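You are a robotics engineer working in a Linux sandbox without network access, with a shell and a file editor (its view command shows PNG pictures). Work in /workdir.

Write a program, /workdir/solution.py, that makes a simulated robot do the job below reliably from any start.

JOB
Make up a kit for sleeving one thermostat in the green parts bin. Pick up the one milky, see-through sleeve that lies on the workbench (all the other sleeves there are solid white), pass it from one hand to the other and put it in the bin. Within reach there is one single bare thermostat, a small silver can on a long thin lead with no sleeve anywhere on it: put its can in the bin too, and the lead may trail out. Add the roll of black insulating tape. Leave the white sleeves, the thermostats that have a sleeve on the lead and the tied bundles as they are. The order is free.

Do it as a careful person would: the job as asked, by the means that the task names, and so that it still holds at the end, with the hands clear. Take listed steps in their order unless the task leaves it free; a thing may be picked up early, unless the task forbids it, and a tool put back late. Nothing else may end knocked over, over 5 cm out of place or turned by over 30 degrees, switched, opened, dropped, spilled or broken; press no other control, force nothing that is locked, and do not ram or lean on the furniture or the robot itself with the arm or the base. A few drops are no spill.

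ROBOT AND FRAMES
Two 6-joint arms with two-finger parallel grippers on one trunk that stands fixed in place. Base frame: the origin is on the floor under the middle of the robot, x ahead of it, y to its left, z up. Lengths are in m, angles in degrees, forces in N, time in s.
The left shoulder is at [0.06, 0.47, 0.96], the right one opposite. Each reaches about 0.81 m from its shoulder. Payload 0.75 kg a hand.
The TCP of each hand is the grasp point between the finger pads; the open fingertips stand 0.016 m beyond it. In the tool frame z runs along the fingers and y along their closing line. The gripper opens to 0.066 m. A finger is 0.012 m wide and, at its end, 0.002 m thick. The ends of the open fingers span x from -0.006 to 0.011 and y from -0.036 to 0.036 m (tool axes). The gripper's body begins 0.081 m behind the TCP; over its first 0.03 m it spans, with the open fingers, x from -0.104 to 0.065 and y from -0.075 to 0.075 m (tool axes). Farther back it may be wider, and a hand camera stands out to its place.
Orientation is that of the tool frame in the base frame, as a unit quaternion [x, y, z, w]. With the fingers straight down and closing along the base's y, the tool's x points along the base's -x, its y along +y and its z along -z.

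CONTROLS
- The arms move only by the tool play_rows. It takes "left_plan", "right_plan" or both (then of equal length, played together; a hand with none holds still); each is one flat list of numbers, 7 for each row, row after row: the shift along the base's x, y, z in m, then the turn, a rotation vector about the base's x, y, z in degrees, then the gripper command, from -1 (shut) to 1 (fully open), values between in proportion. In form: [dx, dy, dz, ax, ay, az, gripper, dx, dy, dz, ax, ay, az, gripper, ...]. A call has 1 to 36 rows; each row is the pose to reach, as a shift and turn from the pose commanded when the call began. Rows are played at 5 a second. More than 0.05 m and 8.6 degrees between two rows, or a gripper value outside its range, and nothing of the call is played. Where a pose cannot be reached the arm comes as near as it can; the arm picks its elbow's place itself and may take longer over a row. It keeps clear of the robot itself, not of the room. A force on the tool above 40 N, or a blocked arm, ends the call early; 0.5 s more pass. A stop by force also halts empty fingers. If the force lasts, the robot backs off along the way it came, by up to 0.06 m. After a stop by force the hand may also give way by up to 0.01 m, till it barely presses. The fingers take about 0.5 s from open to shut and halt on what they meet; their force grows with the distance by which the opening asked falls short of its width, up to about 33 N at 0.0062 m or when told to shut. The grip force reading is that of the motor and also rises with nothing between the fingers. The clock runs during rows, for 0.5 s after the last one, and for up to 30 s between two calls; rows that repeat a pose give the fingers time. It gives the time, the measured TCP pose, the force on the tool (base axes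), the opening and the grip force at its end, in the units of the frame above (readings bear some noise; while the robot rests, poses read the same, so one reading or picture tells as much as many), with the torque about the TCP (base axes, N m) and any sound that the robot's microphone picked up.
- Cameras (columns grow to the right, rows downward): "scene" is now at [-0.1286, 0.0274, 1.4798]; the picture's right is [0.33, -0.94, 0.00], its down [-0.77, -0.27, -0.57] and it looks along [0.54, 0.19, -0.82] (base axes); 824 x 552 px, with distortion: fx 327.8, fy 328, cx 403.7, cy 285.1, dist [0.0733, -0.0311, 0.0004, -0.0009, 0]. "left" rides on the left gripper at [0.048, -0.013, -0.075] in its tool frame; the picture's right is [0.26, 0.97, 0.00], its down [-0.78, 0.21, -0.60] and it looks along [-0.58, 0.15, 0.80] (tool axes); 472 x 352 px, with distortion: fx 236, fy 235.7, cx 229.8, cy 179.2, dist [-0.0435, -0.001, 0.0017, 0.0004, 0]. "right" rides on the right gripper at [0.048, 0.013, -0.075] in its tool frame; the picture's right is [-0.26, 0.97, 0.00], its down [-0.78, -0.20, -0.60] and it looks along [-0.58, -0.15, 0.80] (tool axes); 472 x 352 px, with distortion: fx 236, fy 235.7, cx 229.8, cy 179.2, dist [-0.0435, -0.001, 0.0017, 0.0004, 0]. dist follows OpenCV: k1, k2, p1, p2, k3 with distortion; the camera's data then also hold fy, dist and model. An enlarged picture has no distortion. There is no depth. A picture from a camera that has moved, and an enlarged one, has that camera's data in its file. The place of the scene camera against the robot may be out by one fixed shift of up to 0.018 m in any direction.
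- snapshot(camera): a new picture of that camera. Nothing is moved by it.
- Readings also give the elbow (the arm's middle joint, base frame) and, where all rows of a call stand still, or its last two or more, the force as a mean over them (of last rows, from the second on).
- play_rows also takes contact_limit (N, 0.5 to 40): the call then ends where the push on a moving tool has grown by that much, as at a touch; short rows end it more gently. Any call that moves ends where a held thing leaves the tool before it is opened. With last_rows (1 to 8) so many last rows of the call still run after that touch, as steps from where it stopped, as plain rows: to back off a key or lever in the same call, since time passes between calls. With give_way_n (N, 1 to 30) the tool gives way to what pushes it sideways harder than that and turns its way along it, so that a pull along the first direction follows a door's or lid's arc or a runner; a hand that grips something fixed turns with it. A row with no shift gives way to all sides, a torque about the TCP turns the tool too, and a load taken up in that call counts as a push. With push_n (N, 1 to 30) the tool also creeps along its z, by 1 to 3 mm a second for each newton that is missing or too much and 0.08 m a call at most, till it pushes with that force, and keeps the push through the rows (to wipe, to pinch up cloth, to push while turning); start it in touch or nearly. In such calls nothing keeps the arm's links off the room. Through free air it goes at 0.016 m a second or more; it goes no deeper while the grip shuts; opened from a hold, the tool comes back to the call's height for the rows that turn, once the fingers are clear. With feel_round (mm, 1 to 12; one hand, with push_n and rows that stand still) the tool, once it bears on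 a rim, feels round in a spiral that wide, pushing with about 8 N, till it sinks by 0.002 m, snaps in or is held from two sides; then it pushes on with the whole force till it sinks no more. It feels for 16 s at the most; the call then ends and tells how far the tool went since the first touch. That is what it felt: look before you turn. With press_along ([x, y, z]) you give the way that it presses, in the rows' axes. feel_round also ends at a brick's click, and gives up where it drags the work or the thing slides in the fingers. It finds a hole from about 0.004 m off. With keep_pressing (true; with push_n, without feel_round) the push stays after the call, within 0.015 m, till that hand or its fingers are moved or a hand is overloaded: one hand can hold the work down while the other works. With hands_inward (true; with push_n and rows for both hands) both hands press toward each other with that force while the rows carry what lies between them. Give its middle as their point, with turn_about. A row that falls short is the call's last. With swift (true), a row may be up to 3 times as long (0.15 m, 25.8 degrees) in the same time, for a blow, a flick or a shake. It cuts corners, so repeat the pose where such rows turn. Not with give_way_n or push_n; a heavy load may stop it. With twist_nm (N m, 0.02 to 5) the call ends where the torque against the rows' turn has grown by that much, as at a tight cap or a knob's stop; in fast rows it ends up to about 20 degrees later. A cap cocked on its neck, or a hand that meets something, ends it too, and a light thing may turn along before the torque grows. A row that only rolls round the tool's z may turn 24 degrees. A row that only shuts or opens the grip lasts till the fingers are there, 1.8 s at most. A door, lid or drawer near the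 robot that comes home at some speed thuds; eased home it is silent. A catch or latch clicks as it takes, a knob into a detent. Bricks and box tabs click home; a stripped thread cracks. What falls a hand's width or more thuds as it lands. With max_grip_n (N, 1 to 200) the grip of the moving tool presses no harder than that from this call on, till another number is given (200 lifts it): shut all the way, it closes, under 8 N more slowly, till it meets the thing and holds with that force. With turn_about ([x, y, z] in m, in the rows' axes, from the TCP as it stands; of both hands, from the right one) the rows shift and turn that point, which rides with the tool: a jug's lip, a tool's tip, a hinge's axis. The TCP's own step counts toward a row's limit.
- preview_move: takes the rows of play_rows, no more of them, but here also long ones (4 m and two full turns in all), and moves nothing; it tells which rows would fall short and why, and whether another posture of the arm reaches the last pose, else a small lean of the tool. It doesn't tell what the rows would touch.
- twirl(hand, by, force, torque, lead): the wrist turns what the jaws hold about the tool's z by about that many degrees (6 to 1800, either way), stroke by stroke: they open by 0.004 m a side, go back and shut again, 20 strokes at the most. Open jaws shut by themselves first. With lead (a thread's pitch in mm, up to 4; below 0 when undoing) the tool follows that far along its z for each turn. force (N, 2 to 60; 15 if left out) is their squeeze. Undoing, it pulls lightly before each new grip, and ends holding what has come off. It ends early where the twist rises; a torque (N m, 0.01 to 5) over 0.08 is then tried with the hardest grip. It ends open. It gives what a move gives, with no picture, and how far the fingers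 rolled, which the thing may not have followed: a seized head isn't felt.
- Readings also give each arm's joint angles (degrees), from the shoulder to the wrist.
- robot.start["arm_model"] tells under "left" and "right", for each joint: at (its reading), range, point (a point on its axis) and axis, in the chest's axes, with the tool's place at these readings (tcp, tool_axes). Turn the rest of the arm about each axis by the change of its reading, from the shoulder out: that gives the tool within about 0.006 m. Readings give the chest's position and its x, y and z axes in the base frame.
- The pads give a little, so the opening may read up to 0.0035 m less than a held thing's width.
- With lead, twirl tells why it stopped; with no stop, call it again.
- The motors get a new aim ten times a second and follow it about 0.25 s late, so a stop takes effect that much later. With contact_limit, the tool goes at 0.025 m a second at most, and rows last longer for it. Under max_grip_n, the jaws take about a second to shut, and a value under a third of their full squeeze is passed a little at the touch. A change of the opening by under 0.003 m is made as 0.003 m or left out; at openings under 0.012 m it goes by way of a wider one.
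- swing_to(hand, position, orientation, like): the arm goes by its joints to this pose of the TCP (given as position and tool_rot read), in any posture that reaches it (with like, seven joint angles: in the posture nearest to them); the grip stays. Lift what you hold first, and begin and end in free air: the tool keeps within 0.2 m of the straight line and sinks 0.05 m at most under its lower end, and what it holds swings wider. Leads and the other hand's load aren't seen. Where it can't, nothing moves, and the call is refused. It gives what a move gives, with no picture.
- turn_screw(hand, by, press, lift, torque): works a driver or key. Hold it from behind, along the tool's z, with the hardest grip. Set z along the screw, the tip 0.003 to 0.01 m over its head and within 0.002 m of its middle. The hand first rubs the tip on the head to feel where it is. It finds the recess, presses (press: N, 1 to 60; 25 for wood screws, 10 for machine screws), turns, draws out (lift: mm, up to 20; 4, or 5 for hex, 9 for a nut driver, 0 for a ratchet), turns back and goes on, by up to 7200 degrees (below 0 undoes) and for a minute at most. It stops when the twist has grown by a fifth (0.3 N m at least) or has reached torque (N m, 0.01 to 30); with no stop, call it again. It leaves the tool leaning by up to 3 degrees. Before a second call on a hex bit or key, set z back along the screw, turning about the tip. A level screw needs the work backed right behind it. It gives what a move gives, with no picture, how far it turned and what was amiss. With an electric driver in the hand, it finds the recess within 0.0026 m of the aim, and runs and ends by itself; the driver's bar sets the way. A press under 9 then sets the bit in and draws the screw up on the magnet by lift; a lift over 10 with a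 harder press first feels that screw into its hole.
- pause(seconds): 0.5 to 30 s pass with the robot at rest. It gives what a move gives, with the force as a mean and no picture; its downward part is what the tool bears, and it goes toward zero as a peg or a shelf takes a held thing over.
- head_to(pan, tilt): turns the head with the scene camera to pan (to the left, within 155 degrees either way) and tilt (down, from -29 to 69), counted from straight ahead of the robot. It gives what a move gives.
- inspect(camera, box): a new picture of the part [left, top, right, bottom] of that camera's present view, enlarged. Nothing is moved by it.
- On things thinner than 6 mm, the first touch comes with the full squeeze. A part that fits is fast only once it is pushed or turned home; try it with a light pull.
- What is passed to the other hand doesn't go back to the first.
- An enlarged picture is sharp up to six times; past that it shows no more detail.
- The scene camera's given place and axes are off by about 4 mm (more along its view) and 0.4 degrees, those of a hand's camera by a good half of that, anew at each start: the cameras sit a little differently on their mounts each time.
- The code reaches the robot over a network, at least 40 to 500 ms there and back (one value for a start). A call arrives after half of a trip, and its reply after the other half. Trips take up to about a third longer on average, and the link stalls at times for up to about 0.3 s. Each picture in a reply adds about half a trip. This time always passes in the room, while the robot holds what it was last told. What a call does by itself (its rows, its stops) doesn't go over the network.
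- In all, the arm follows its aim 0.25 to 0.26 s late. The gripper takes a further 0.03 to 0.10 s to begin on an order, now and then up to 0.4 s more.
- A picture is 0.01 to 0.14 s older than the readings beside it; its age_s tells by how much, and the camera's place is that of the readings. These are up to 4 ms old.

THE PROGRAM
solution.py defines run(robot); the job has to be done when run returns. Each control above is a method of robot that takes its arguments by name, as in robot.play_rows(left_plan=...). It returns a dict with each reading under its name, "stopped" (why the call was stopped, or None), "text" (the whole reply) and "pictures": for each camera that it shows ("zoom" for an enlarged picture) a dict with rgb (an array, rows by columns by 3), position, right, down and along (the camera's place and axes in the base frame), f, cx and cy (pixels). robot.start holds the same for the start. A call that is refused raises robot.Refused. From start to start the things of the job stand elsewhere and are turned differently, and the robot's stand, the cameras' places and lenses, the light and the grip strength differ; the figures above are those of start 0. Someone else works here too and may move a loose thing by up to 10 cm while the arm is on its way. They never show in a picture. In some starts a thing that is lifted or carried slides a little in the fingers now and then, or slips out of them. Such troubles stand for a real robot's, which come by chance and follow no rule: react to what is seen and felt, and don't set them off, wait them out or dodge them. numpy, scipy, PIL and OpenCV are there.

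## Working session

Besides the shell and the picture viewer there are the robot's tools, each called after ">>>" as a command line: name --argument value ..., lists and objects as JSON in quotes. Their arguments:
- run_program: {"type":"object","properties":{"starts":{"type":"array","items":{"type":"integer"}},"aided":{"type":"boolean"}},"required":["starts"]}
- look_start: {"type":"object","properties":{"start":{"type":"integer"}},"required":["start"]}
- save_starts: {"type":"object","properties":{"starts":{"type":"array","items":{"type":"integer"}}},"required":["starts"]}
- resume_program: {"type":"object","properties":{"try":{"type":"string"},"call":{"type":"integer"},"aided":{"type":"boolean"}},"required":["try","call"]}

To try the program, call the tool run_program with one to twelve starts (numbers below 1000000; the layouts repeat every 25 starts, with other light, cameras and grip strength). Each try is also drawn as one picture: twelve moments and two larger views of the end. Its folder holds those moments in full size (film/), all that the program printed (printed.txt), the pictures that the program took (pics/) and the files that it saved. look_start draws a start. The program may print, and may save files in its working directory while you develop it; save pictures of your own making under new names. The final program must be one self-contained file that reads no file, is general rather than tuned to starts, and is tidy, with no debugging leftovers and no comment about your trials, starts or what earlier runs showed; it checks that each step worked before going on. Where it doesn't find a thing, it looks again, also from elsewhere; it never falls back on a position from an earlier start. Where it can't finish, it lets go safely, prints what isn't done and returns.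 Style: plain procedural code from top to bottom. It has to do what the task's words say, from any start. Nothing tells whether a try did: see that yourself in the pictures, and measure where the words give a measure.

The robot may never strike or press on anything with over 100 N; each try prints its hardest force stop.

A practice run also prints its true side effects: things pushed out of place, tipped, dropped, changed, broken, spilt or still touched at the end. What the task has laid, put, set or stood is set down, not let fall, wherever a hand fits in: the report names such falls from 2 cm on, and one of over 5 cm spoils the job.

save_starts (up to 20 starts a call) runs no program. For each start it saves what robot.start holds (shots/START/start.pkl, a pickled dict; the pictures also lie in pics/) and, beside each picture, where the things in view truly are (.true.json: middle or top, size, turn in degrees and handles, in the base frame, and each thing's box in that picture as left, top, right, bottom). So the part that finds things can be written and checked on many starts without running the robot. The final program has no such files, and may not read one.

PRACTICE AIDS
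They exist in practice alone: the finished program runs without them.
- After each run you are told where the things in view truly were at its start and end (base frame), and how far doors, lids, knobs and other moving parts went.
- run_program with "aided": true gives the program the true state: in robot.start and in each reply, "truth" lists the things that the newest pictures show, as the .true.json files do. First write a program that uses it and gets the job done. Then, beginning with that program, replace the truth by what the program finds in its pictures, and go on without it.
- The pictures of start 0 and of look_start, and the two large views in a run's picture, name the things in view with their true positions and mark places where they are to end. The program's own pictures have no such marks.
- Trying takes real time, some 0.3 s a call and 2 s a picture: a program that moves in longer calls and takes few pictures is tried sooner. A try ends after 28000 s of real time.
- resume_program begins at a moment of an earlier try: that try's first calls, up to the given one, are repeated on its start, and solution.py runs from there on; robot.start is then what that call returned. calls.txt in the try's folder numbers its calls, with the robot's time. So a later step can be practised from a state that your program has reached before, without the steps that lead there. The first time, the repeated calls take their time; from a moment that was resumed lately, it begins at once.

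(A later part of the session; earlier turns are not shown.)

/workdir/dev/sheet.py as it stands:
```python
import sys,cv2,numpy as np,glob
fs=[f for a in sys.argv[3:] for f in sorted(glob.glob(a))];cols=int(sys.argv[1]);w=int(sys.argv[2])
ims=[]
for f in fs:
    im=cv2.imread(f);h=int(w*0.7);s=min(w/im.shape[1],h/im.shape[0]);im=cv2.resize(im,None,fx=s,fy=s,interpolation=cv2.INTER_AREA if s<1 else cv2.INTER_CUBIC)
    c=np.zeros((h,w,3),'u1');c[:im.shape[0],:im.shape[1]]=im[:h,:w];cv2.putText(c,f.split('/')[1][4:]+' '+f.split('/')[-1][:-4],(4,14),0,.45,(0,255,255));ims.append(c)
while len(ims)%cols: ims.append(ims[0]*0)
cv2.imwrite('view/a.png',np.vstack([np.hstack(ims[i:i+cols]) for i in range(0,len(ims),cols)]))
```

>>> run_program --starts '[22,23,24,13,11,21,43,25,26,27]'

```text
start 22: the program ran to its end; ended at 325 s after 140 calls; force stops 1, the hardest at 40 N; side effects: none; picture: runs/021_start22/film.png
truly, at the start (base frame, m): milky sleeve middle [0.524, 0.14, 0.782], turned -90.0 degrees; green parts bin middle [0.58, -0.02, 0.842], turned -90.0 degrees; thermostat middle [0.617, 0.164, 0.789], turned -104.0 degrees; insulating tape middle [0.46, 0.142, 0.789], turned 15.0 degrees; half-sleeved thermostat middle [0.402, 0.071, 0.789], turned 4.0 degrees; sleeved thermostat middle [0.438, 0.227, 0.789], turned -102.0 degrees; lead wire middle [0.39, 0.303, 0.782]; wide sleeve bundle middle [0.429, -0.328, 0.809], turned -90.0 degrees; half-fitted sleeve middle [0.382, 0.313, 0.782], turned 84.0 degrees; sleeved thermostat middle [0.472, 0.243, 0.789], turned -82.0 degrees; sleeved thermostat middle [0.463, 0.286, 0.789], turned -76.0 degrees; fitted sleeve middle [0.491, 0.225, 0.785], turned 5.0 degrees; sleeved thermostat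 middle [0.489, 0.272, 0.789], turned -130.0 degrees; sleeved thermostat middle [0.451, 0.33, 0.789], turned -90.0 degrees
truly, at the end (base frame, m): milky sleeve middle [0.597, -0.001, 0.786], turned 104.0 degrees; green parts bin middle [0.58, -0.02, 0.842], turned -90.0 degrees; insulating tape middle [0.539, -0.055, 0.793], turned -105.0 degrees; wide sleeve bundle middle [0.429, -0.328, 0.809], turned -90.0 degrees; half-fitted sleeve middle [0.382, 0.313, 0.782], turned 84.0 degrees; lead wire middle [0.39, 0.303, 0.782]; sleeved thermostat middle [0.451, 0.33, 0.789], turned -90.0 degrees; sleeved thermostat middle [0.463, 0.286, 0.789], turned -76.0 degrees; sleeve middle [0.52, 0.483, 0.782], turned -44.0 degrees; sleeve middle [0.523, 0.462, 0.782], turned 132.0 degrees; sleeve middle [0.518, 0.389, 0.782], turned -157.0 degrees; fitted sleeve middle [0.504, 0.322, 0.785], turned -13.0 degrees; sleeved thermostat middle [0.438, 0.227, 0.789], turned -102.0 degrees; sleeve middle [0.547, 0.482, 0.784], turned -40.0 degrees; sleeved thermostat middle [0.489, 0.272, 0.789], turned -130.0 degrees; sleeve middle [0.547, 0.518, 0.782], turned 168.0 degrees
tape 1 120 | STOPPED stopped in row 3 (right hand): the force on the tool passed its limit at 40 N (the readings are from after the stop); the commanded pose is now the measured one 201.5
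eeve 1 222 | stat 2 319 |

start 23: the program ran to its end; ended at 390 s after 147 calls; force stops 0; side effects: none; picture: runs/021_start23/film.png
truly, at the start (base frame, m): milky sleeve middle [0.524, 0.14, 0.782], turned -90.0 degrees; green parts bin middle [0.58, -0.02, 0.842], turned -90.0 degrees; thermostat middle [0.617, 0.164, 0.789], turned -104.0 degrees; insulating tape middle [0.459, 0.151, 0.789], turned 8.0 degrees; sleeved thermostat middle [0.438, 0.227, 0.789], turned -102.0 degrees; lead wire middle [0.39, 0.303, 0.782]; half-fitted sleeve middle [0.382, 0.313, 0.782], turned 84.0 degrees; half-sleeved thermostat middle [0.402, 0.071, 0.789], turned 4.0 degrees; sleeved thermostat middle [0.472, 0.243, 0.789], turned -82.0 degrees; sleeved thermostat middle [0.463, 0.286, 0.789], turned -76.0 degrees; fitted sleeve middle [0.491, 0.225, 0.785], turned 5.0 degrees; sleeved thermostat middle [0.451, 0.33, 0.789], turned -90.0 degrees; sleeved thermostat middle [0.489, 0.272, 0.789], turned -130.0 degrees; fitted sleeve middle [0.526, 0.253, 0.785], turned 12.0 degrees; fitted sleeve middle [0.517, 0.29, 0.785], turned 0.0 degrees; fitted sleeve middle [0.537, 0.248, 0.788], turned -19.0 degrees
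truly, at the end (base frame, m): milky sleeve middle [0.516, -0.06, 0.79], turned 106.0 degrees; green parts bin middle [0.515, -0.067, 0.842], turned -90.0 degrees; insulating tape middle [0.488, -0.095, 0.793], turned -102.0 degrees; wide sleeve bundle middle [0.429, -0.328, 0.809], turned -90.0 degrees; half-fitted sleeve middle [0.382, 0.313, 0.782], turned 84.0 degrees; lead wire middle [0.39, 0.303, 0.782]; sleeved thermostat middle [0.451, 0.33, 0.789], turned -90.0 degrees; sleeved thermostat middle [0.463, 0.286, 0.789], turned -76.0 degrees; sleeve middle [0.52, 0.483, 0.782], turned -44.0 degrees; sleeve middle [0.523, 0.462, 0.782], turned 132.0 degrees; sleeve middle [0.518, 0.389, 0.782], turned -157.0 degrees; fitted sleeve middle [0.504, 0.322, 0.785], turned -13.0 degrees; sleeved thermostat middle [0.438, 0.227, 0.789], turned -102.0 degrees; sleeve middle [0.547, 0.482, 0.784], turned -40.0 degrees; sleeved thermostat middle [0.489, 0.272, 0.789], turned -130.0 degrees; sleeve middle [0.547, 0.518, 0.782], turned 168.0 degrees
tape 2 162 | eeve 1 275 | stat 2 384 |

start 24: the program ran to its end; ended at 318 s after 139 calls; force stops 0; side effects: none; picture: runs/021_start24/film.png
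truly, at the start (base frame, m): milky sleeve middle [0.524, 0.14, 0.782], turned -90.0 degrees; green parts bin middle [0.58, -0.02, 0.842], turned -90.0 degrees; thermostat middle [0.617, 0.164, 0.789], turned -104.0 degrees; insulating tape middle [0.469, 0.134, 0.789], turned -99.0 degrees; sleeved thermostat middle [0.438, 0.227, 0.789], turned -102.0 degrees; lead wire middle [0.39, 0.303, 0.782]; half-fitted sleeve middle [0.382, 0.313, 0.782], turned 84.0 degrees; half-sleeved thermostat middle [0.402, 0.071, 0.789], turned 4.0 degrees; sleeved thermostat middle [0.472, 0.243, 0.789], turned -82.0 degrees; sleeved thermostat middle [0.463, 0.286, 0.789], turned -76.0 degrees; fitted sleeve middle [0.491, 0.225, 0.785], turned 5.0 degrees; sleeved thermostat middle [0.451, 0.33, 0.789], turned -90.0 degrees; sleeved thermostat middle [0.489, 0.272, 0.789], turned -130.0 degrees; fitted sleeve middle [0.526, 0.253, 0.785], turned 12.0 degrees; fitted sleeve middle [0.517, 0.29, 0.785], turned 0.0 degrees; fitted sleeve middle [0.537, 0.248, 0.788], turned -19.0 degrees
truly, at the end (base frame, m): milky sleeve middle [0.542, -0.007, 0.786], turned 142.0 degrees; green parts bin middle [0.58, -0.02, 0.842], turned -90.0 degrees; insulating tape middle [0.538, -0.047, 0.793], turned -140.0 degrees; wide sleeve bundle middle [0.429, -0.328, 0.809], turned -90.0 degrees; half-fitted sleeve middle [0.382, 0.313, 0.782], turned 84.0 degrees; lead wire middle [0.39, 0.303, 0.782]; sleeved thermostat middle [0.451, 0.33, 0.789], turned -90.0 degrees; sleeved thermostat middle [0.463, 0.286, 0.789], turned -76.0 degrees; sleeve middle [0.52, 0.483, 0.782], turned -44.0 degrees; sleeve middle [0.523, 0.462, 0.782], turned 132.0 degrees; sleeve middle [0.518, 0.389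, 0.782], turned -157.0 degrees; fitted sleeve middle [0.504, 0.322, 0.785], turned -13.0 degrees; sleeved thermostat middle [0.438, 0.227, 0.789], turned -102.0 degrees; sleeve middle [0.547, 0.482, 0.784], turned -40.0 degrees; sleeved thermostat middle [0.489, 0.272, 0.789], turned -130.0 degrees; sleeve middle [0.547, 0.518, 0.782], turned 168.0 degrees
tape 1 116 | eeve 1 216 | stat 2 311 |

start 13: the program ran to its end; ended at 323 s after 138 calls; force stops 0; side effects: none; picture: runs/021_start13/film.png
truly, at the start (base frame, m): milky sleeve middle [0.524, 0.14, 0.782], turned -90.0 degrees; green parts bin middle [0.58, -0.02, 0.842], turned -90.0 degrees; thermostat middle [0.617, 0.164, 0.789], turned -104.0 degrees; insulating tape middle [0.463, 0.134, 0.789], turned 67.0 degrees; half-sleeved thermostat middle [0.402, 0.071, 0.789], turned 4.0 degrees; sleeved thermostat middle [0.438, 0.227, 0.789], turned -102.0 degrees; lead wire middle [0.39, 0.303, 0.782]; half-fitted sleeve middle [0.382, 0.313, 0.782], turned 84.0 degrees; sleeved thermostat middle [0.472, 0.243, 0.789], turned -82.0 degrees; sleeved thermostat middle [0.463, 0.286, 0.789], turned -76.0 degrees; fitted sleeve middle [0.491, 0.225, 0.785], turned 5.0 degrees; sleeved thermostat middle [0.489, 0.272, 0.789], turned -130.0 degrees; sleeved thermostat middle [0.451, 0.33, 0.789], turned -90.0 degrees; fitted sleeve middle [0.526, 0.253, 0.785], turned 12.0 degrees; fitted sleeve middle [0.537, 0.248, 0.788], turned -20.0 degrees; fitted sleeve middle [0.517, 0.29, 0.785], turned 0.0 degrees
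truly, at the end (base frame, m): milky sleeve middle [0.551, -0.005, 0.79], turned 149.0 degrees; green parts bin middle [0.58, -0.02, 0.842], turned -90.0 degrees; insulating tape middle [0.557, -0.048, 0.793], turned -38.0 degrees; wide sleeve bundle middle [0.428, -0.328, 0.809], turned -90.0 degrees; half-fitted sleeve middle [0.382, 0.313, 0.782], turned 84.0 degrees; lead wire middle [0.39, 0.303, 0.782]; sleeved thermostat middle [0.451, 0.33, 0.789], turned -90.0 degrees; sleeved thermostat middle [0.463, 0.286, 0.789], turned -76.0 degrees; sleeve middle [0.52, 0.483, 0.782], turned -44.0 degrees; sleeve middle [0.524, 0.462, 0.782], turned 132.0 degrees; sleeve middle [0.518, 0.389, 0.782], turned -157.0 degrees; fitted sleeve middle [0.504, 0.322, 0.785], turned -13.0 degrees; sleeve middle [0.547, 0.482, 0.784], turned -40.0 degrees; sleeved thermostat middle [0.438, 0.227, 0.789], turned -102.0 degrees; sleeved thermostat middle [0.489, 0.272, 0.789], turned -130.0 degrees; sleeve middle [0.547, 0.518, 0.782], turned 168.0 degrees
tape 1 120 | eeve 1 221 | stat 2 316 |

start 11: the program ran to its end; ended at 629 s after 371 calls; force stops 0; side effects: milky sleeve was let fall 2 cm into its place; picture: runs/021_start11/film.png
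truly, at the start (base frame, m): milky sleeve middle [0.524, 0.04, 0.782], turned -90.0 degrees; green parts bin middle [0.58, -0.12, 0.842], turned -90.0 degrees; thermostat middle [0.617, 0.064, 0.789], turned -104.0 degrees; insulating tape middle [0.466, 0.048, 0.789], turned -96.0 degrees; lead wire middle [0.39, 0.203, 0.782]; half-fitted sleeve middle [0.382, 0.213, 0.782], turned 84.0 degrees; half-sleeved thermostat middle [0.402, -0.029, 0.789], turned 4.0 degrees; sleeved thermostat middle [0.438, 0.127, 0.789], turned -102.0 degrees; sleeved thermostat middle [0.472, 0.143, 0.789], turned -82.0 degrees; sleeved thermostat middle [0.463, 0.186, 0.789], turned -76.0 degrees; sleeved thermostat middle [0.451, 0.23, 0.789], turned -90.0 degrees; fitted sleeve middle [0.491, 0.125, 0.785], turned 5.0 degrees; sleeved thermostat middle [0.489, 0.172, 0.789], turned -130.0 degrees; fitted sleeve middle [0.526, 0.153, 0.785], turned 12.0 degrees; wide sleeve bundle middle [0.428, -0.428, 0.809], turned -90.0 degrees; fitted sleeve middle [0.517, 0.19, 0.785], turned 0.0 degrees
truly, at the end (base frame, m): milky sleeve middle [0.53, -0.111, 0.79], turned -116.0 degrees; green parts bin middle [0.58, -0.12, 0.842], turned -90.0 degrees; thermostat middle [0.46, -0.076, 0.853], turned -127.0 degrees; insulating tape middle [0.588, -0.103, 0.793], turned -101.0 degrees; wide sleeve bundle middle [0.428, -0.428, 0.809], turned -90.0 degrees; sleeve middle [0.52, 0.383, 0.782], turned -44.0 degrees; half-fitted sleeve middle [0.382, 0.213, 0.782], turned 84.0 degrees; sleeve middle [0.523, 0.362, 0.782], turned 132.0 degrees; lead wire middle [0.39, 0.203, 0.782]; sleeve middle [0.547, 0.418, 0.782], turned 168.0 degrees; sleeved thermostat middle [0.451, 0.23,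 0.789], turned -90.0 degrees; sleeve middle [0.547, 0.382, 0.784], turned -40.0 degrees; sleeve middle [0.56, 0.504, 0.782], turned -28.0 degrees; sleeve middle [0.556, 0.382, 0.782], turned -45.0 degrees
tape 1 126 | eeve 1 233 | Not done: the bare thermostat isn't known to be in the bin.

start 21: the program ran to its end; ended at 350 s after 162 calls; force stops 1, the hardest at 40 N; side effects: none; picture: runs/021_start21/film.png
truly, at the start (base frame, m): milky sleeve middle [0.524, 0.14, 0.782], turned -90.0 degrees; green parts bin middle [0.58, -0.02, 0.842], turned -90.0 degrees; thermostat middle [0.617, 0.164, 0.789], turned -104.0 degrees; insulating tape middle [0.463, 0.146, 0.789], turned -18.0 degrees; half-sleeved thermostat middle [0.402, 0.071, 0.789], turned 4.0 degrees; sleeved thermostat middle [0.438, 0.227, 0.789], turned -102.0 degrees; lead wire middle [0.39, 0.303, 0.782]; half-fitted sleeve middle [0.382, 0.313, 0.782], turned 84.0 degrees; wide sleeve bundle middle [0.429, -0.328, 0.809], turned -90.0 degrees; sleeved thermostat middle [0.472, 0.243, 0.789], turned -82.0 degrees; sleeved thermostat middle [0.463, 0.286, 0.789], turned -76.0 degrees; sleeved thermostat middle [0.451, 0.33, 0.789], turned -90.0 degrees; sleeved thermostat middle [0.489, 0.272, 0.789], turned -130.0 degrees; fitted sleeve middle [0.491, 0.225, 0.785], turned 5.0 degrees; fitted sleeve middle [0.526, 0.253, 0.785], turned 12.0 degrees; fitted sleeve middle [0.517, 0.29, 0.785], turned 0.0 degrees
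truly, at the end (base frame, m): milky sleeve middle [0.516, -0.058, 0.79], turned 107.0 degrees; green parts bin middle [0.507, -0.066, 0.842], turned -91.0 degrees; insulating tape middle [0.469, -0.097, 0.793], turned -128.0 degrees; wide sleeve bundle middle [0.429, -0.328, 0.809], turned -90.0 degrees; half-fitted sleeve middle [0.382, 0.313, 0.782], turned 84.0 degrees; lead wire middle [0.39, 0.303, 0.782]; sleeved thermostat middle [0.451, 0.33, 0.789], turned -90.0 degrees; sleeved thermostat middle [0.463, 0.286, 0.789], turned -76.0 degrees; sleeve middle [0.52, 0.483, 0.782], turned -44.0 degrees; sleeve middle [0.523, 0.462, 0.782], turned 132.0 degrees; sleeve middle [0.518, 0.389, 0.782], turned -157.0 degrees; fitted sleeve middle [0.504, 0.322, 0.785], turned -13.0 degrees; sleeve middle [0.547, 0.482, 0.784], turned -40.0 degrees; sleeved thermostat middle [0.438, 0.227, 0.789], turned -102.0 degrees; sleeve middle [0.547, 0.518, 0.782], turned 168.0 degrees; sleeved thermostat middle [0.489, 0.272, 0.789], turned -130.0 degrees
STOPPED stopped in row 3 (left hand): the force on the tool passed its limit at 40 N (the readings are from after the stop); the commanded pose is now the measured one 123.8
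tape 1 144 | eeve 1 246 | stat 2 345 |

start 43: the program ran to its end; ended at 369 s after 140 calls; force stops 1, the hardest at 40 N; side effects: none; picture: runs/021_start43/film.png
truly, at the start (base frame, m): milky sleeve middle [0.524, 0.14, 0.782], turned -90.0 degrees; green parts bin middle [0.58, -0.02, 0.842], turned -90.0 degrees; thermostat middle [0.617, 0.164, 0.789], turned -104.0 degrees; insulating tape middle [0.464, 0.134, 0.789], turned -80.0 degrees; lead wire middle [0.39, 0.303, 0.782]; sleeved thermostat middle [0.438, 0.227, 0.789], turned -102.0 degrees; half-fitted sleeve middle [0.382, 0.313, 0.782], turned 84.0 degrees; sleeved thermostat middle [0.463, 0.286, 0.789], turned -76.0 degrees; sleeved thermostat middle [0.472, 0.243, 0.789], turned -82.0 degrees; sleeved thermostat middle [0.451, 0.33, 0.789], turned -90.0 degrees; sleeved thermostat middle [0.489, 0.272, 0.789], turned -130.0 degrees; fitted sleeve middle [0.491, 0.225, 0.785], turned 5.0 degrees; half-sleeved thermostat middle [0.402, 0.071, 0.789], turned 4.0 degrees; fitted sleeve middle [0.504, 0.322, 0.785], turned -13.0 degrees; fitted sleeve middle [0.517, 0.29, 0.785], turned 0.0 degrees; fitted sleeve middle [0.526, 0.253, 0.785], turned 12.0 degrees
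truly, at the end (base frame, m): milky sleeve middle [0.557, 0.009, 0.786], turned 138.0 degrees; green parts bin middle [0.58, -0.02, 0.842], turned -90.0 degrees; insulating tape middle [0.529, -0.039, 0.793], turned -96.0 degrees; wide sleeve bundle middle [0.428, -0.328, 0.809], turned -90.0 degrees; half-fitted sleeve middle [0.382, 0.313, 0.782], turned 84.0 degrees; lead wire middle [0.39, 0.303, 0.782]; sleeved thermostat middle [0.451, 0.33, 0.789], turned -90.0 degrees; sleeved thermostat middle [0.463, 0.286, 0.789], turned -76.0 degrees; sleeve middle [0.52, 0.483, 0.782], turned -44.0 degrees; sleeve middle [0.524, 0.462, 0.782], turned 132.0 degrees; sleeve middle [0.518, 0.389, 0.782], turned -157.0 degrees; fitted sleeve middle [0.504, 0.322, 0.785], turned -13.0 degrees; sleeved thermostat middle [0.438, 0.227, 0.789], turned -102.0 degrees; sleeve middle [0.547, 0.482, 0.784], turned -40.0 degrees; sleeved thermostat middle [0.489, 0.272, 0.789], turned -130.0 degrees; sleeve middle [0.547, 0.518, 0.782], turned 168.0 degrees
tape 1 134 | STOPPED stopped in row 3 (right hand): the force on the tool passed its limit at 40 N (the readings are from after the stop); the commanded pose is now the measured one 225.8
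eeve 1 250 | stat 2 362 |

start 25: the program ran to its end; ended at 332 s after 138 calls; force stops 0; side effects: none; picture: runs/021_start25/film.png
truly, at the start (base frame, m): milky sleeve middle [0.524, 0.14, 0.782], turned -90.0 degrees; green parts bin middle [0.58, -0.02, 0.842], turned -90.0 degrees; thermostat middle [0.617, 0.164, 0.789], turned -104.0 degrees; insulating tape middle [0.456, 0.133, 0.789], turned -114.0 degrees; half-sleeved thermostat middle [0.402, 0.071, 0.789], turned 4.0 degrees; sleeved thermostat middle [0.438, 0.227, 0.789], turned -102.0 degrees; lead wire middle [0.39, 0.303, 0.782]; half-fitted sleeve middle [0.382, 0.313, 0.782], turned 84.0 degrees; wide sleeve bundle middle [0.429, -0.328, 0.809], turned -90.0 degrees; sleeved thermostat middle [0.472, 0.243, 0.789], turned -82.0 degrees; sleeved thermostat middle [0.463, 0.286, 0.789], turned -76.0 degrees; sleeved thermostat middle [0.451, 0.33, 0.789], turned -90.0 degrees; fitted sleeve middle [0.491, 0.225, 0.785], turned 5.0 degrees; sleeved thermostat middle [0.489, 0.272, 0.789], turned -130.0 degrees; fitted sleeve middle [0.526, 0.253, 0.785], turned 12.0 degrees; fitted sleeve middle [0.517, 0.29, 0.785], turned 0.0 degrees
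truly, at the end (base frame, m): milky sleeve middle [0.548, -0.009, 0.79], turned 133.0 degrees; green parts bin middle [0.58, -0.02, 0.842], turned -90.0 degrees; insulating tape middle [0.533, -0.043, 0.793], turned -137.0 degrees; wide sleeve bundle middle [0.429, -0.328, 0.809], turned -90.0 degrees; half-fitted sleeve middle [0.382, 0.313, 0.782], turned 84.0 degrees; lead wire middle [0.39, 0.303, 0.782]; sleeved thermostat middle [0.451, 0.33, 0.789], turned -90.0 degrees; sleeved thermostat middle [0.463, 0.286, 0.789], turned -76.0 degrees; sleeve middle [0.52, 0.483, 0.782], turned -44.0 degrees; sleeve middle [0.523, 0.462, 0.782], turned 132.0 degrees; sleeve middle [0.518, 0.389, 0.782], turned -157.0 degrees; fitted sleeve middle [0.504, 0.322, 0.785], turned -13.0 degrees; sleeved thermostat middle [0.438, 0.227, 0.789], turned -102.0 degrees; sleeve middle [0.547, 0.482, 0.784], turned -40.0 degrees; sleeved thermostat middle [0.489, 0.272, 0.789], turned -130.0 degrees; sleeved thermostat middle [0.472, 0.243, 0.789], turned -82.0 degrees
tape 1 121 | eeve 1 225 | stat 2 326 |

start 26: the program ran to its end; ended at 353 s after 147 calls; force stops 0; side effects: milky sleeve was let fall 5 cm into its place; picture: runs/021_start26/film.png
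truly, at the start (base frame, m): milky sleeve middle [0.524, 0.14, 0.782], turned -90.0 degrees; green parts bin middle [0.58, -0.02, 0.842], turned -90.0 degrees; thermostat middle [0.617, 0.164, 0.789], turned -104.0 degrees; insulating tape middle [0.45, 0.138, 0.789], turned 66.0 degrees; sleeved thermostat middle [0.438, 0.227, 0.789], turned -102.0 degrees; half-sleeved thermostat middle [0.402, 0.071, 0.789], turned 4.0 degrees; lead wire middle [0.39, 0.303, 0.782]; half-fitted sleeve middle [0.382, 0.313, 0.782], turned 84.0 degrees; sleeved thermostat middle [0.472, 0.243, 0.789], turned -82.0 degrees; sleeved thermostat middle [0.463, 0.286, 0.789], turned -76.0 degrees; fitted sleeve middle [0.491, 0.225, 0.785], turned 5.0 degrees; sleeved thermostat middle [0.489, 0.272, 0.789], turned -130.0 degrees; sleeved thermostat middle [0.451, 0.33, 0.789], turned -90.0 degrees; fitted sleeve middle [0.526, 0.253, 0.785], turned 12.0 degrees; fitted sleeve middle [0.537, 0.248, 0.788], turned -20.0 degrees; fitted sleeve middle [0.517, 0.29, 0.785], turned 0.0 degrees
truly, at the end (base frame, m): milky sleeve middle [0.503, -0.049, 0.799], turned 50.0 degrees; green parts bin middle [0.58, -0.02, 0.842], turned -90.0 degrees; thermostat middle [0.502, -0.051, 0.809], turned -105.0 degrees; insulating tape middle [0.549, -0.021, 0.793], turned 77.0 degrees; wide sleeve bundle middle [0.428, -0.328, 0.809], turned -90.0 degrees; half-fitted sleeve middle [0.382, 0.313, 0.782], turned 84.0 degrees; lead wire middle [0.39, 0.303, 0.782]; sleeved thermostat middle [0.451, 0.33, 0.789], turned -90.0 degrees; sleeved thermostat middle [0.463, 0.286, 0.789], turned -76.0 degrees; sleeve middle [0.52, 0.483, 0.782], turned -44.0 degrees; sleeve middle [0.524, 0.462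, 0.782], turned 132.0 degrees; sleeve middle [0.518, 0.389, 0.782], turned -157.0 degrees; fitted sleeve middle [0.504, 0.322, 0.785], turned -13.0 degrees; sleeved thermostat middle [0.438, 0.227, 0.789], turned -102.0 degrees; sleeve middle [0.547, 0.482, 0.784], turned -40.0 degrees; sleeved thermostat middle [0.489, 0.272, 0.789], turned -130.0 degrees
tape 1 124 | eeve 1 238 | stat 2 342 |

start 27: the program ran to its end; ended at 358 s after 139 calls; force stops 0; side effects: none; picture: runs/021_start27/film.png
truly, at the start (base frame, m): milky sleeve middle [0.524, 0.19, 0.782], turned -90.0 degrees; green parts bin middle [0.58, 0.03, 0.842], turned -90.0 degrees; thermostat middle [0.617, 0.214, 0.789], turned -104.0 degrees; insulating tape middle [0.442, 0.198, 0.789], turned 175.0 degrees; sleeved thermostat middle [0.438, 0.277, 0.789], turned -102.0 degrees; lead wire middle [0.39, 0.353, 0.782]; half-fitted sleeve middle [0.382, 0.363, 0.782], turned 84.0 degrees; sleeved thermostat middle [0.472, 0.293, 0.789], turned -82.0 degrees; sleeved thermostat middle [0.463, 0.336, 0.789], turned -76.0 degrees; sleeved thermostat middle [0.451, 0.38, 0.789], turned -90.0 degrees; sleeved thermostat middle [0.489, 0.322, 0.789], turned -130.0 degrees; fitted sleeve middle [0.491, 0.275, 0.785], turned 5.0 degrees; fitted sleeve middle [0.517, 0.34, 0.785], turned 0.0 degrees; fitted sleeve middle [0.526, 0.303, 0.785], turned 12.0 degrees; half-sleeved thermostat middle [0.402, 0.121, 0.789], turned 4.0 degrees; fitted sleeve middle [0.504, 0.372, 0.785], turned -13.0 degrees
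truly, at the end (base frame, m): milky sleeve middle [0.529, 0.041, 0.786], turned -4.0 degrees; green parts bin middle [0.58, 0.03, 0.842], turned -90.0 degrees; insulating tape middle [0.545, 0.005, 0.793], turned 89.0 degrees; half-fitted sleeve middle [0.382, 0.363, 0.782], turned 84.0 degrees; lead wire middle [0.39, 0.353, 0.782]; sleeved thermostat middle [0.451, 0.38, 0.789], turned -90.0 degrees; wide sleeve bundle middle [0.428, -0.278, 0.809], turned -90.0 degrees; sleeved thermostat middle [0.463, 0.336, 0.789], turned -76.0 degrees; sleeved thermostat middle [0.438, 0.277, 0.789], turned -102.0 degrees; fitted sleeve middle [0.504, 0.372, 0.785], turned -13.0 degrees; sleeved thermostat middle [0.489, 0.322, 0.789], turned -130.0 degrees; sleeve middle [0.518, 0.439, 0.782], turned -157.0 degrees; sleeved thermostat middle [0.472, 0.293, 0.789], turned -82.0 degrees; sleeve middle [0.524, 0.512, 0.782], turned 132.0 degrees; sleeve middle [0.52, 0.533, 0.782], turned -44.0 degrees; fitted sleeve middle [0.517, 0.34, 0.785], turned 0.0 degrees
tape 1 130 | eeve 1 244 | stat 2 351 |
```

```bash
cd /workdir && R=runs/021_start; awk '/===== milky sleeve 0/,/===== bare/' ${R}26/notes.txt | grep -v "^travel\|^sleeve?" | cut -c1-150 | tail -38; echo; grep -v "^travel\|^sleeve?" ${R}11/notes.txt | awk '/===== bare thermostat 1/,/^area/' | cut -c1-150 | head -36;  grep -A9 "^placing right" ${R}11/notes.txt | tail -10 | cut -c1-150; ls ${R}26/*_*.jpg ${R}11/*_*.jpg | cut -d/ -f3 | tr '\n' ' '
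```

```text
   -> look19 [0.54  0.176 0.836]
sleeve evidence 16 0.794 0 [0. 0.]
move left 146.5 [ 1.  -0.1  4.3] [-0.13  -0.117  0.311] 0.0192 True F 11
grip left 147.9 0 0.0035 32.7 None
move left 150.1 [ 0.  -2.2  0.5] [-0.234  0.112  0.323] 0.0035 False F 8
pass -1 0.008409 [  -3.4    1.    20.7  -28.9  -38.1 -141.4]
pass 1 0.02468 [-16.7  39.   44.9  11.4 -63.4 -39.2]
move left 159.7 [-0.4  1.6 -0.9] [-0.018 -0.127  0.143] 0.0035 False F 4
look left True [ 1.8 -0.7  0.2] [-0.256 -0.03   0.322] [1.3 2.2 1.3] 34/77 239/239
   -> look21 [0.476 0.108 0.85 ]
grip right 161.4 0.04 0.04 0 None
move right 173 [-0.2  0.5 -1.6] [ 0.091 -0.239 -0.454] 0.04 False F 20
look right True [3.  0.4 1.5] [0.167 0.322 0.376] [0.5 2.7 1.3] 121/185 66/66
   -> look22 [0.43  0.033 0.918]
move right 175.5 [ 0.7  1.  -0.2] [-0.003 -0.13  -0.277] 0.04 False F 22
move right 177.3 [ 0.428 -0.872 -0.528] [ 0.062 -0.284 -0.098] 0.04 False F 24
grip right 178.8 0 0.0035 33.2 None
grip left 180.6 0.04 0.0405 0 None
move left 182.7 [ 1.2  0.6 -0.3] [-0.075 -0.412  0.341] 0.0405 False F 8
move left 191.3 [-1.2 -0.8  1.8] [ 0.229  0.573 -0.344] 0.0405 False F 11
placing right 0.02382 [-63.4  -3.1  60.4  18.8   6.7  47.7] low -7 mean 30
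move right 204 [-1.5 -0.3  1. ] [-0.392  0.483  0.348] 0.0032 False F 9
look right True [-0.8 -1.1 -0.2] [-0.177  0.178  0.061] [2.3 1.4 2.5] 158/262 144/144
   -> look24 [ 0.4 -0.1  1. ]
move right 206.1 [-0.  -1.5 -0.5] [-0.375  0.095  0.155] 0.0032 False F 9
look right True [-1.6  0.3 -0.1] [ 0.103 -0.028 -0.265] [1.6 0.9 1.9] 125/324 111/111
   -> look25 [ 0.506 -0.057  0.988]
move right 210.8 [1.7 0.3 3.3] [ 0.424 -0.371 -0.026] 0.0032 True F 10
grip right 212.7 0.0152 0.0154 0.1 None
move right 217.9 [-0.2  1.6 -0.7] [0.216 0.027 0.091] 0.0154 False F 32
move right 223.6 [-0.4 -1.2  1.2] [ 0.115 -0.     0.229] 0.0154 False F 13
chart -> 28 [ 0.598 -0.024  0.78 ] -0.1129 0.001874
grip right 226.5 0.066 0.0656 0 None
move right 237.8 [2.  0.  0.2] [ 0.77  -0.071 -0.01 ] 0.0656 False F 34
look right True [0.  1.  0.2] [-0.014 -0.126  0.001] [1.9 0.5 0.6] 238/353 290/290
   -> look29 [ 0.524 -0.04   0.973]
area 323 True
===== bare thermostat 0 237.8

===== bare thermostat 1 275.2
[0.457 0.082 0.78 ] around 0.03 481 thin 0.98 share 0.71 score 171
grasp left [ 0 -8  0] 0.001708 0 0
grip left 279.9 0.024 0.0238 0.1 None
move left 287.2 [ 0.7 -1.3  1.9] [-0.347 -0.351  0.113] 0.0238 False F 28
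look left True [-0.7  1.1  1.7] [ 0.617 -0.586 -0.116] [1.2 1.1 1.4] 616/719 128/128
   -> look36 [0.494 0.069 0.882]
lead evidence 20 [0.9 0.9 0.8 0.9 0.9 0.9 0.9 0.9 0.9 0.9 0.9 1.  1.  0.9 1.  0.9 0.9 0.9 0.9 0.9]
move left 289.4 [ 1.4 -0.9  2.8] [-0.423 -0.802 -0.227] 0.0238 False F 5
look left True [-0.577 -0.152  0.298] [-0.045 -0.031  0.205] [1.2 0.9 1.5] 391/473 107/107
   -> look37 [0.499 0.065 0.842]
lead evidence 20 [1.  1.  1.  1.  1.  1.  1.  0.9 0.8 0.7 0.8 0.9 0.8 0.9 0.9 0.9 1.  0.9 1.  1. ]
move left 292.4 [-1.3  0.9  0.9] [ 0.215  0.175 -0.179] 0.0238 True F 27
grip left 294.2 0 0 25.4 None
move left 297.1 [ 0.4  2.6 -0.8] [0.133 0.052 0.146] 0 False F 23
can seen 0.0653 [-1. -1.  0.]
placing left 0.02678 [-83.2 -11.5  84.9  42.8 -34.8 -79.3] low 15 mean 23
move left 308.1 [-3.1  0.8 -6.1] [0.308 0.232 0.057] 0 False F 28
look left True [ 0.6  2.3 -2.6] [0.612 0.357 0.301] [1.9 2.5 1.8] 4/162 214/214
   -> look39 [ 0.429 -0.094  0.997]
move left 310.5 [0.8 0.5 2.3] [-0.147  0.301  0.214] 0 False F 27
look left True [-0.823  0.129 -0.521] [0.054 0.148 0.017] [1.3 2.8 1.8] 0/38 315/315
   -> look40 [ 0.492 -0.096  0.993]
move left 315.5 [1.7 0.1 2.2] [-0.185 -0.059  0.397] 0 True F 16
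grip left 317.2 0.012 0.012 0 None
move left 321.7 [-0.7 -1.4 -3.5] [0.452 0.099 0.181] 0.012 False F 31
move left 329.5 [-1.1  0.9  3.7] [-0.    -0.    -0.115] 0.012 False F 12
grip right 340.1 0.066 0.0656 0.1 None
move right 345.8 [-0.1 -0.6  1.2] [ 0.198 -0.024  0.115] 0.0656 False F 29
look right True [ 0.069 -0.108 -0.307] [-0.053 -0.094 -0.144] [2.5 2.3 1.3] 30/227 86/86
   -> look43 [ 0.5 -0.1  1. ]
area 0 True
===== bare thermostat 1 488.4
[0.457 0.082 0.78 ] around 0.03 481 thin 0.98 share 0.71 score 171
grasp left [ 0 -8  0] 0.001697 0 0
grip left 492.9 0.024 0.024 0.1 None
placing right 0.01238 [ -67.4  -15.    47.5    1.7   -6.  -113.8] low -7 mean 23
travel right 0 0.018
move right 201.9 [-0.7  0.8 -1.5] [0.124 0.525 0.69 ] 0.0034 False F 9
look right True [-2.1  0.1 -0.5] [ 0.028  0.432 -0.014] [1.6 2.1 2.4] 0/22 173/173
   -> look24 [ 0.433 -0.147  0.988]
travel right 0 0.018
move right 204.5 [-0.7 -0.6  1.2] [0.396 0.156 0.16 ] 0.0034 False F 31
look right True [-0.032  0.137 -0.061] [0.011 0.05  0.092] [2.8 2.3 2.9] 0/46 166/166
   -> look25 [ 0.495 -0.148  0.977]
move right 209.4 [ 2.6 -0.3  4. ] [ 0.176 -0.364 -0.118] 0.0034 True F 9
look01_chart.jpg look09_at_grasp.jpg look12_in_bin.jpg look13_out.jpg look14_chart.jpg look16_floor.jpg look17_floor.jpg look20_at_grasp.jpg look23_pass.jpg look26_in_bin.jpg look27_out.jpg look28_chart.jpg look30_floor.jpg look31_floor.jpg look34_at_grasp.jpg look35_chart.jpg look38_at_grasp.jpg look41_in_bin.jpg look42_out.jpg look44_floor.jpg look45_floor.jpg look01_chart.jpg look09_at_grasp.jpg look12_in_bin.jpg look13_out.jpg look14_chart.jpg look16_floor.jpg look17_floor.jpg look20_at_grasp.jpg look23_pass.jpg look26_in_bin.jpg look27_out.jpg look28_chart.jpg look30_floor.jpg look31_floor.jpg look34_at_grasp.jpg look35_chart.jpg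 look38_at_grasp.jpg look41_in_bin.jpg look42_out.jpg look43_chart.jpg look45_floor.jpg look46_floor.jpg 
```

```bash
cd /workdir && R=runs/021_start; python3 dev/sheet.py 4 470 ${R}26/look23_pass.jpg ${R}26/look25.jpg ${R}26/look26_in_bin.jpg ${R}26/look27_out.jpg ${R}26/look29.jpg ${R}11/look26_in_bin.jpg ${R}11/look27_out.jpg ${R}11/look39.jpg ${R}11/look40.jpg ${R}11/look41_in_bin.jpg ${R}11/look42_out.jpg ${R}11/look43.jpg
```

```text
(no output)
```

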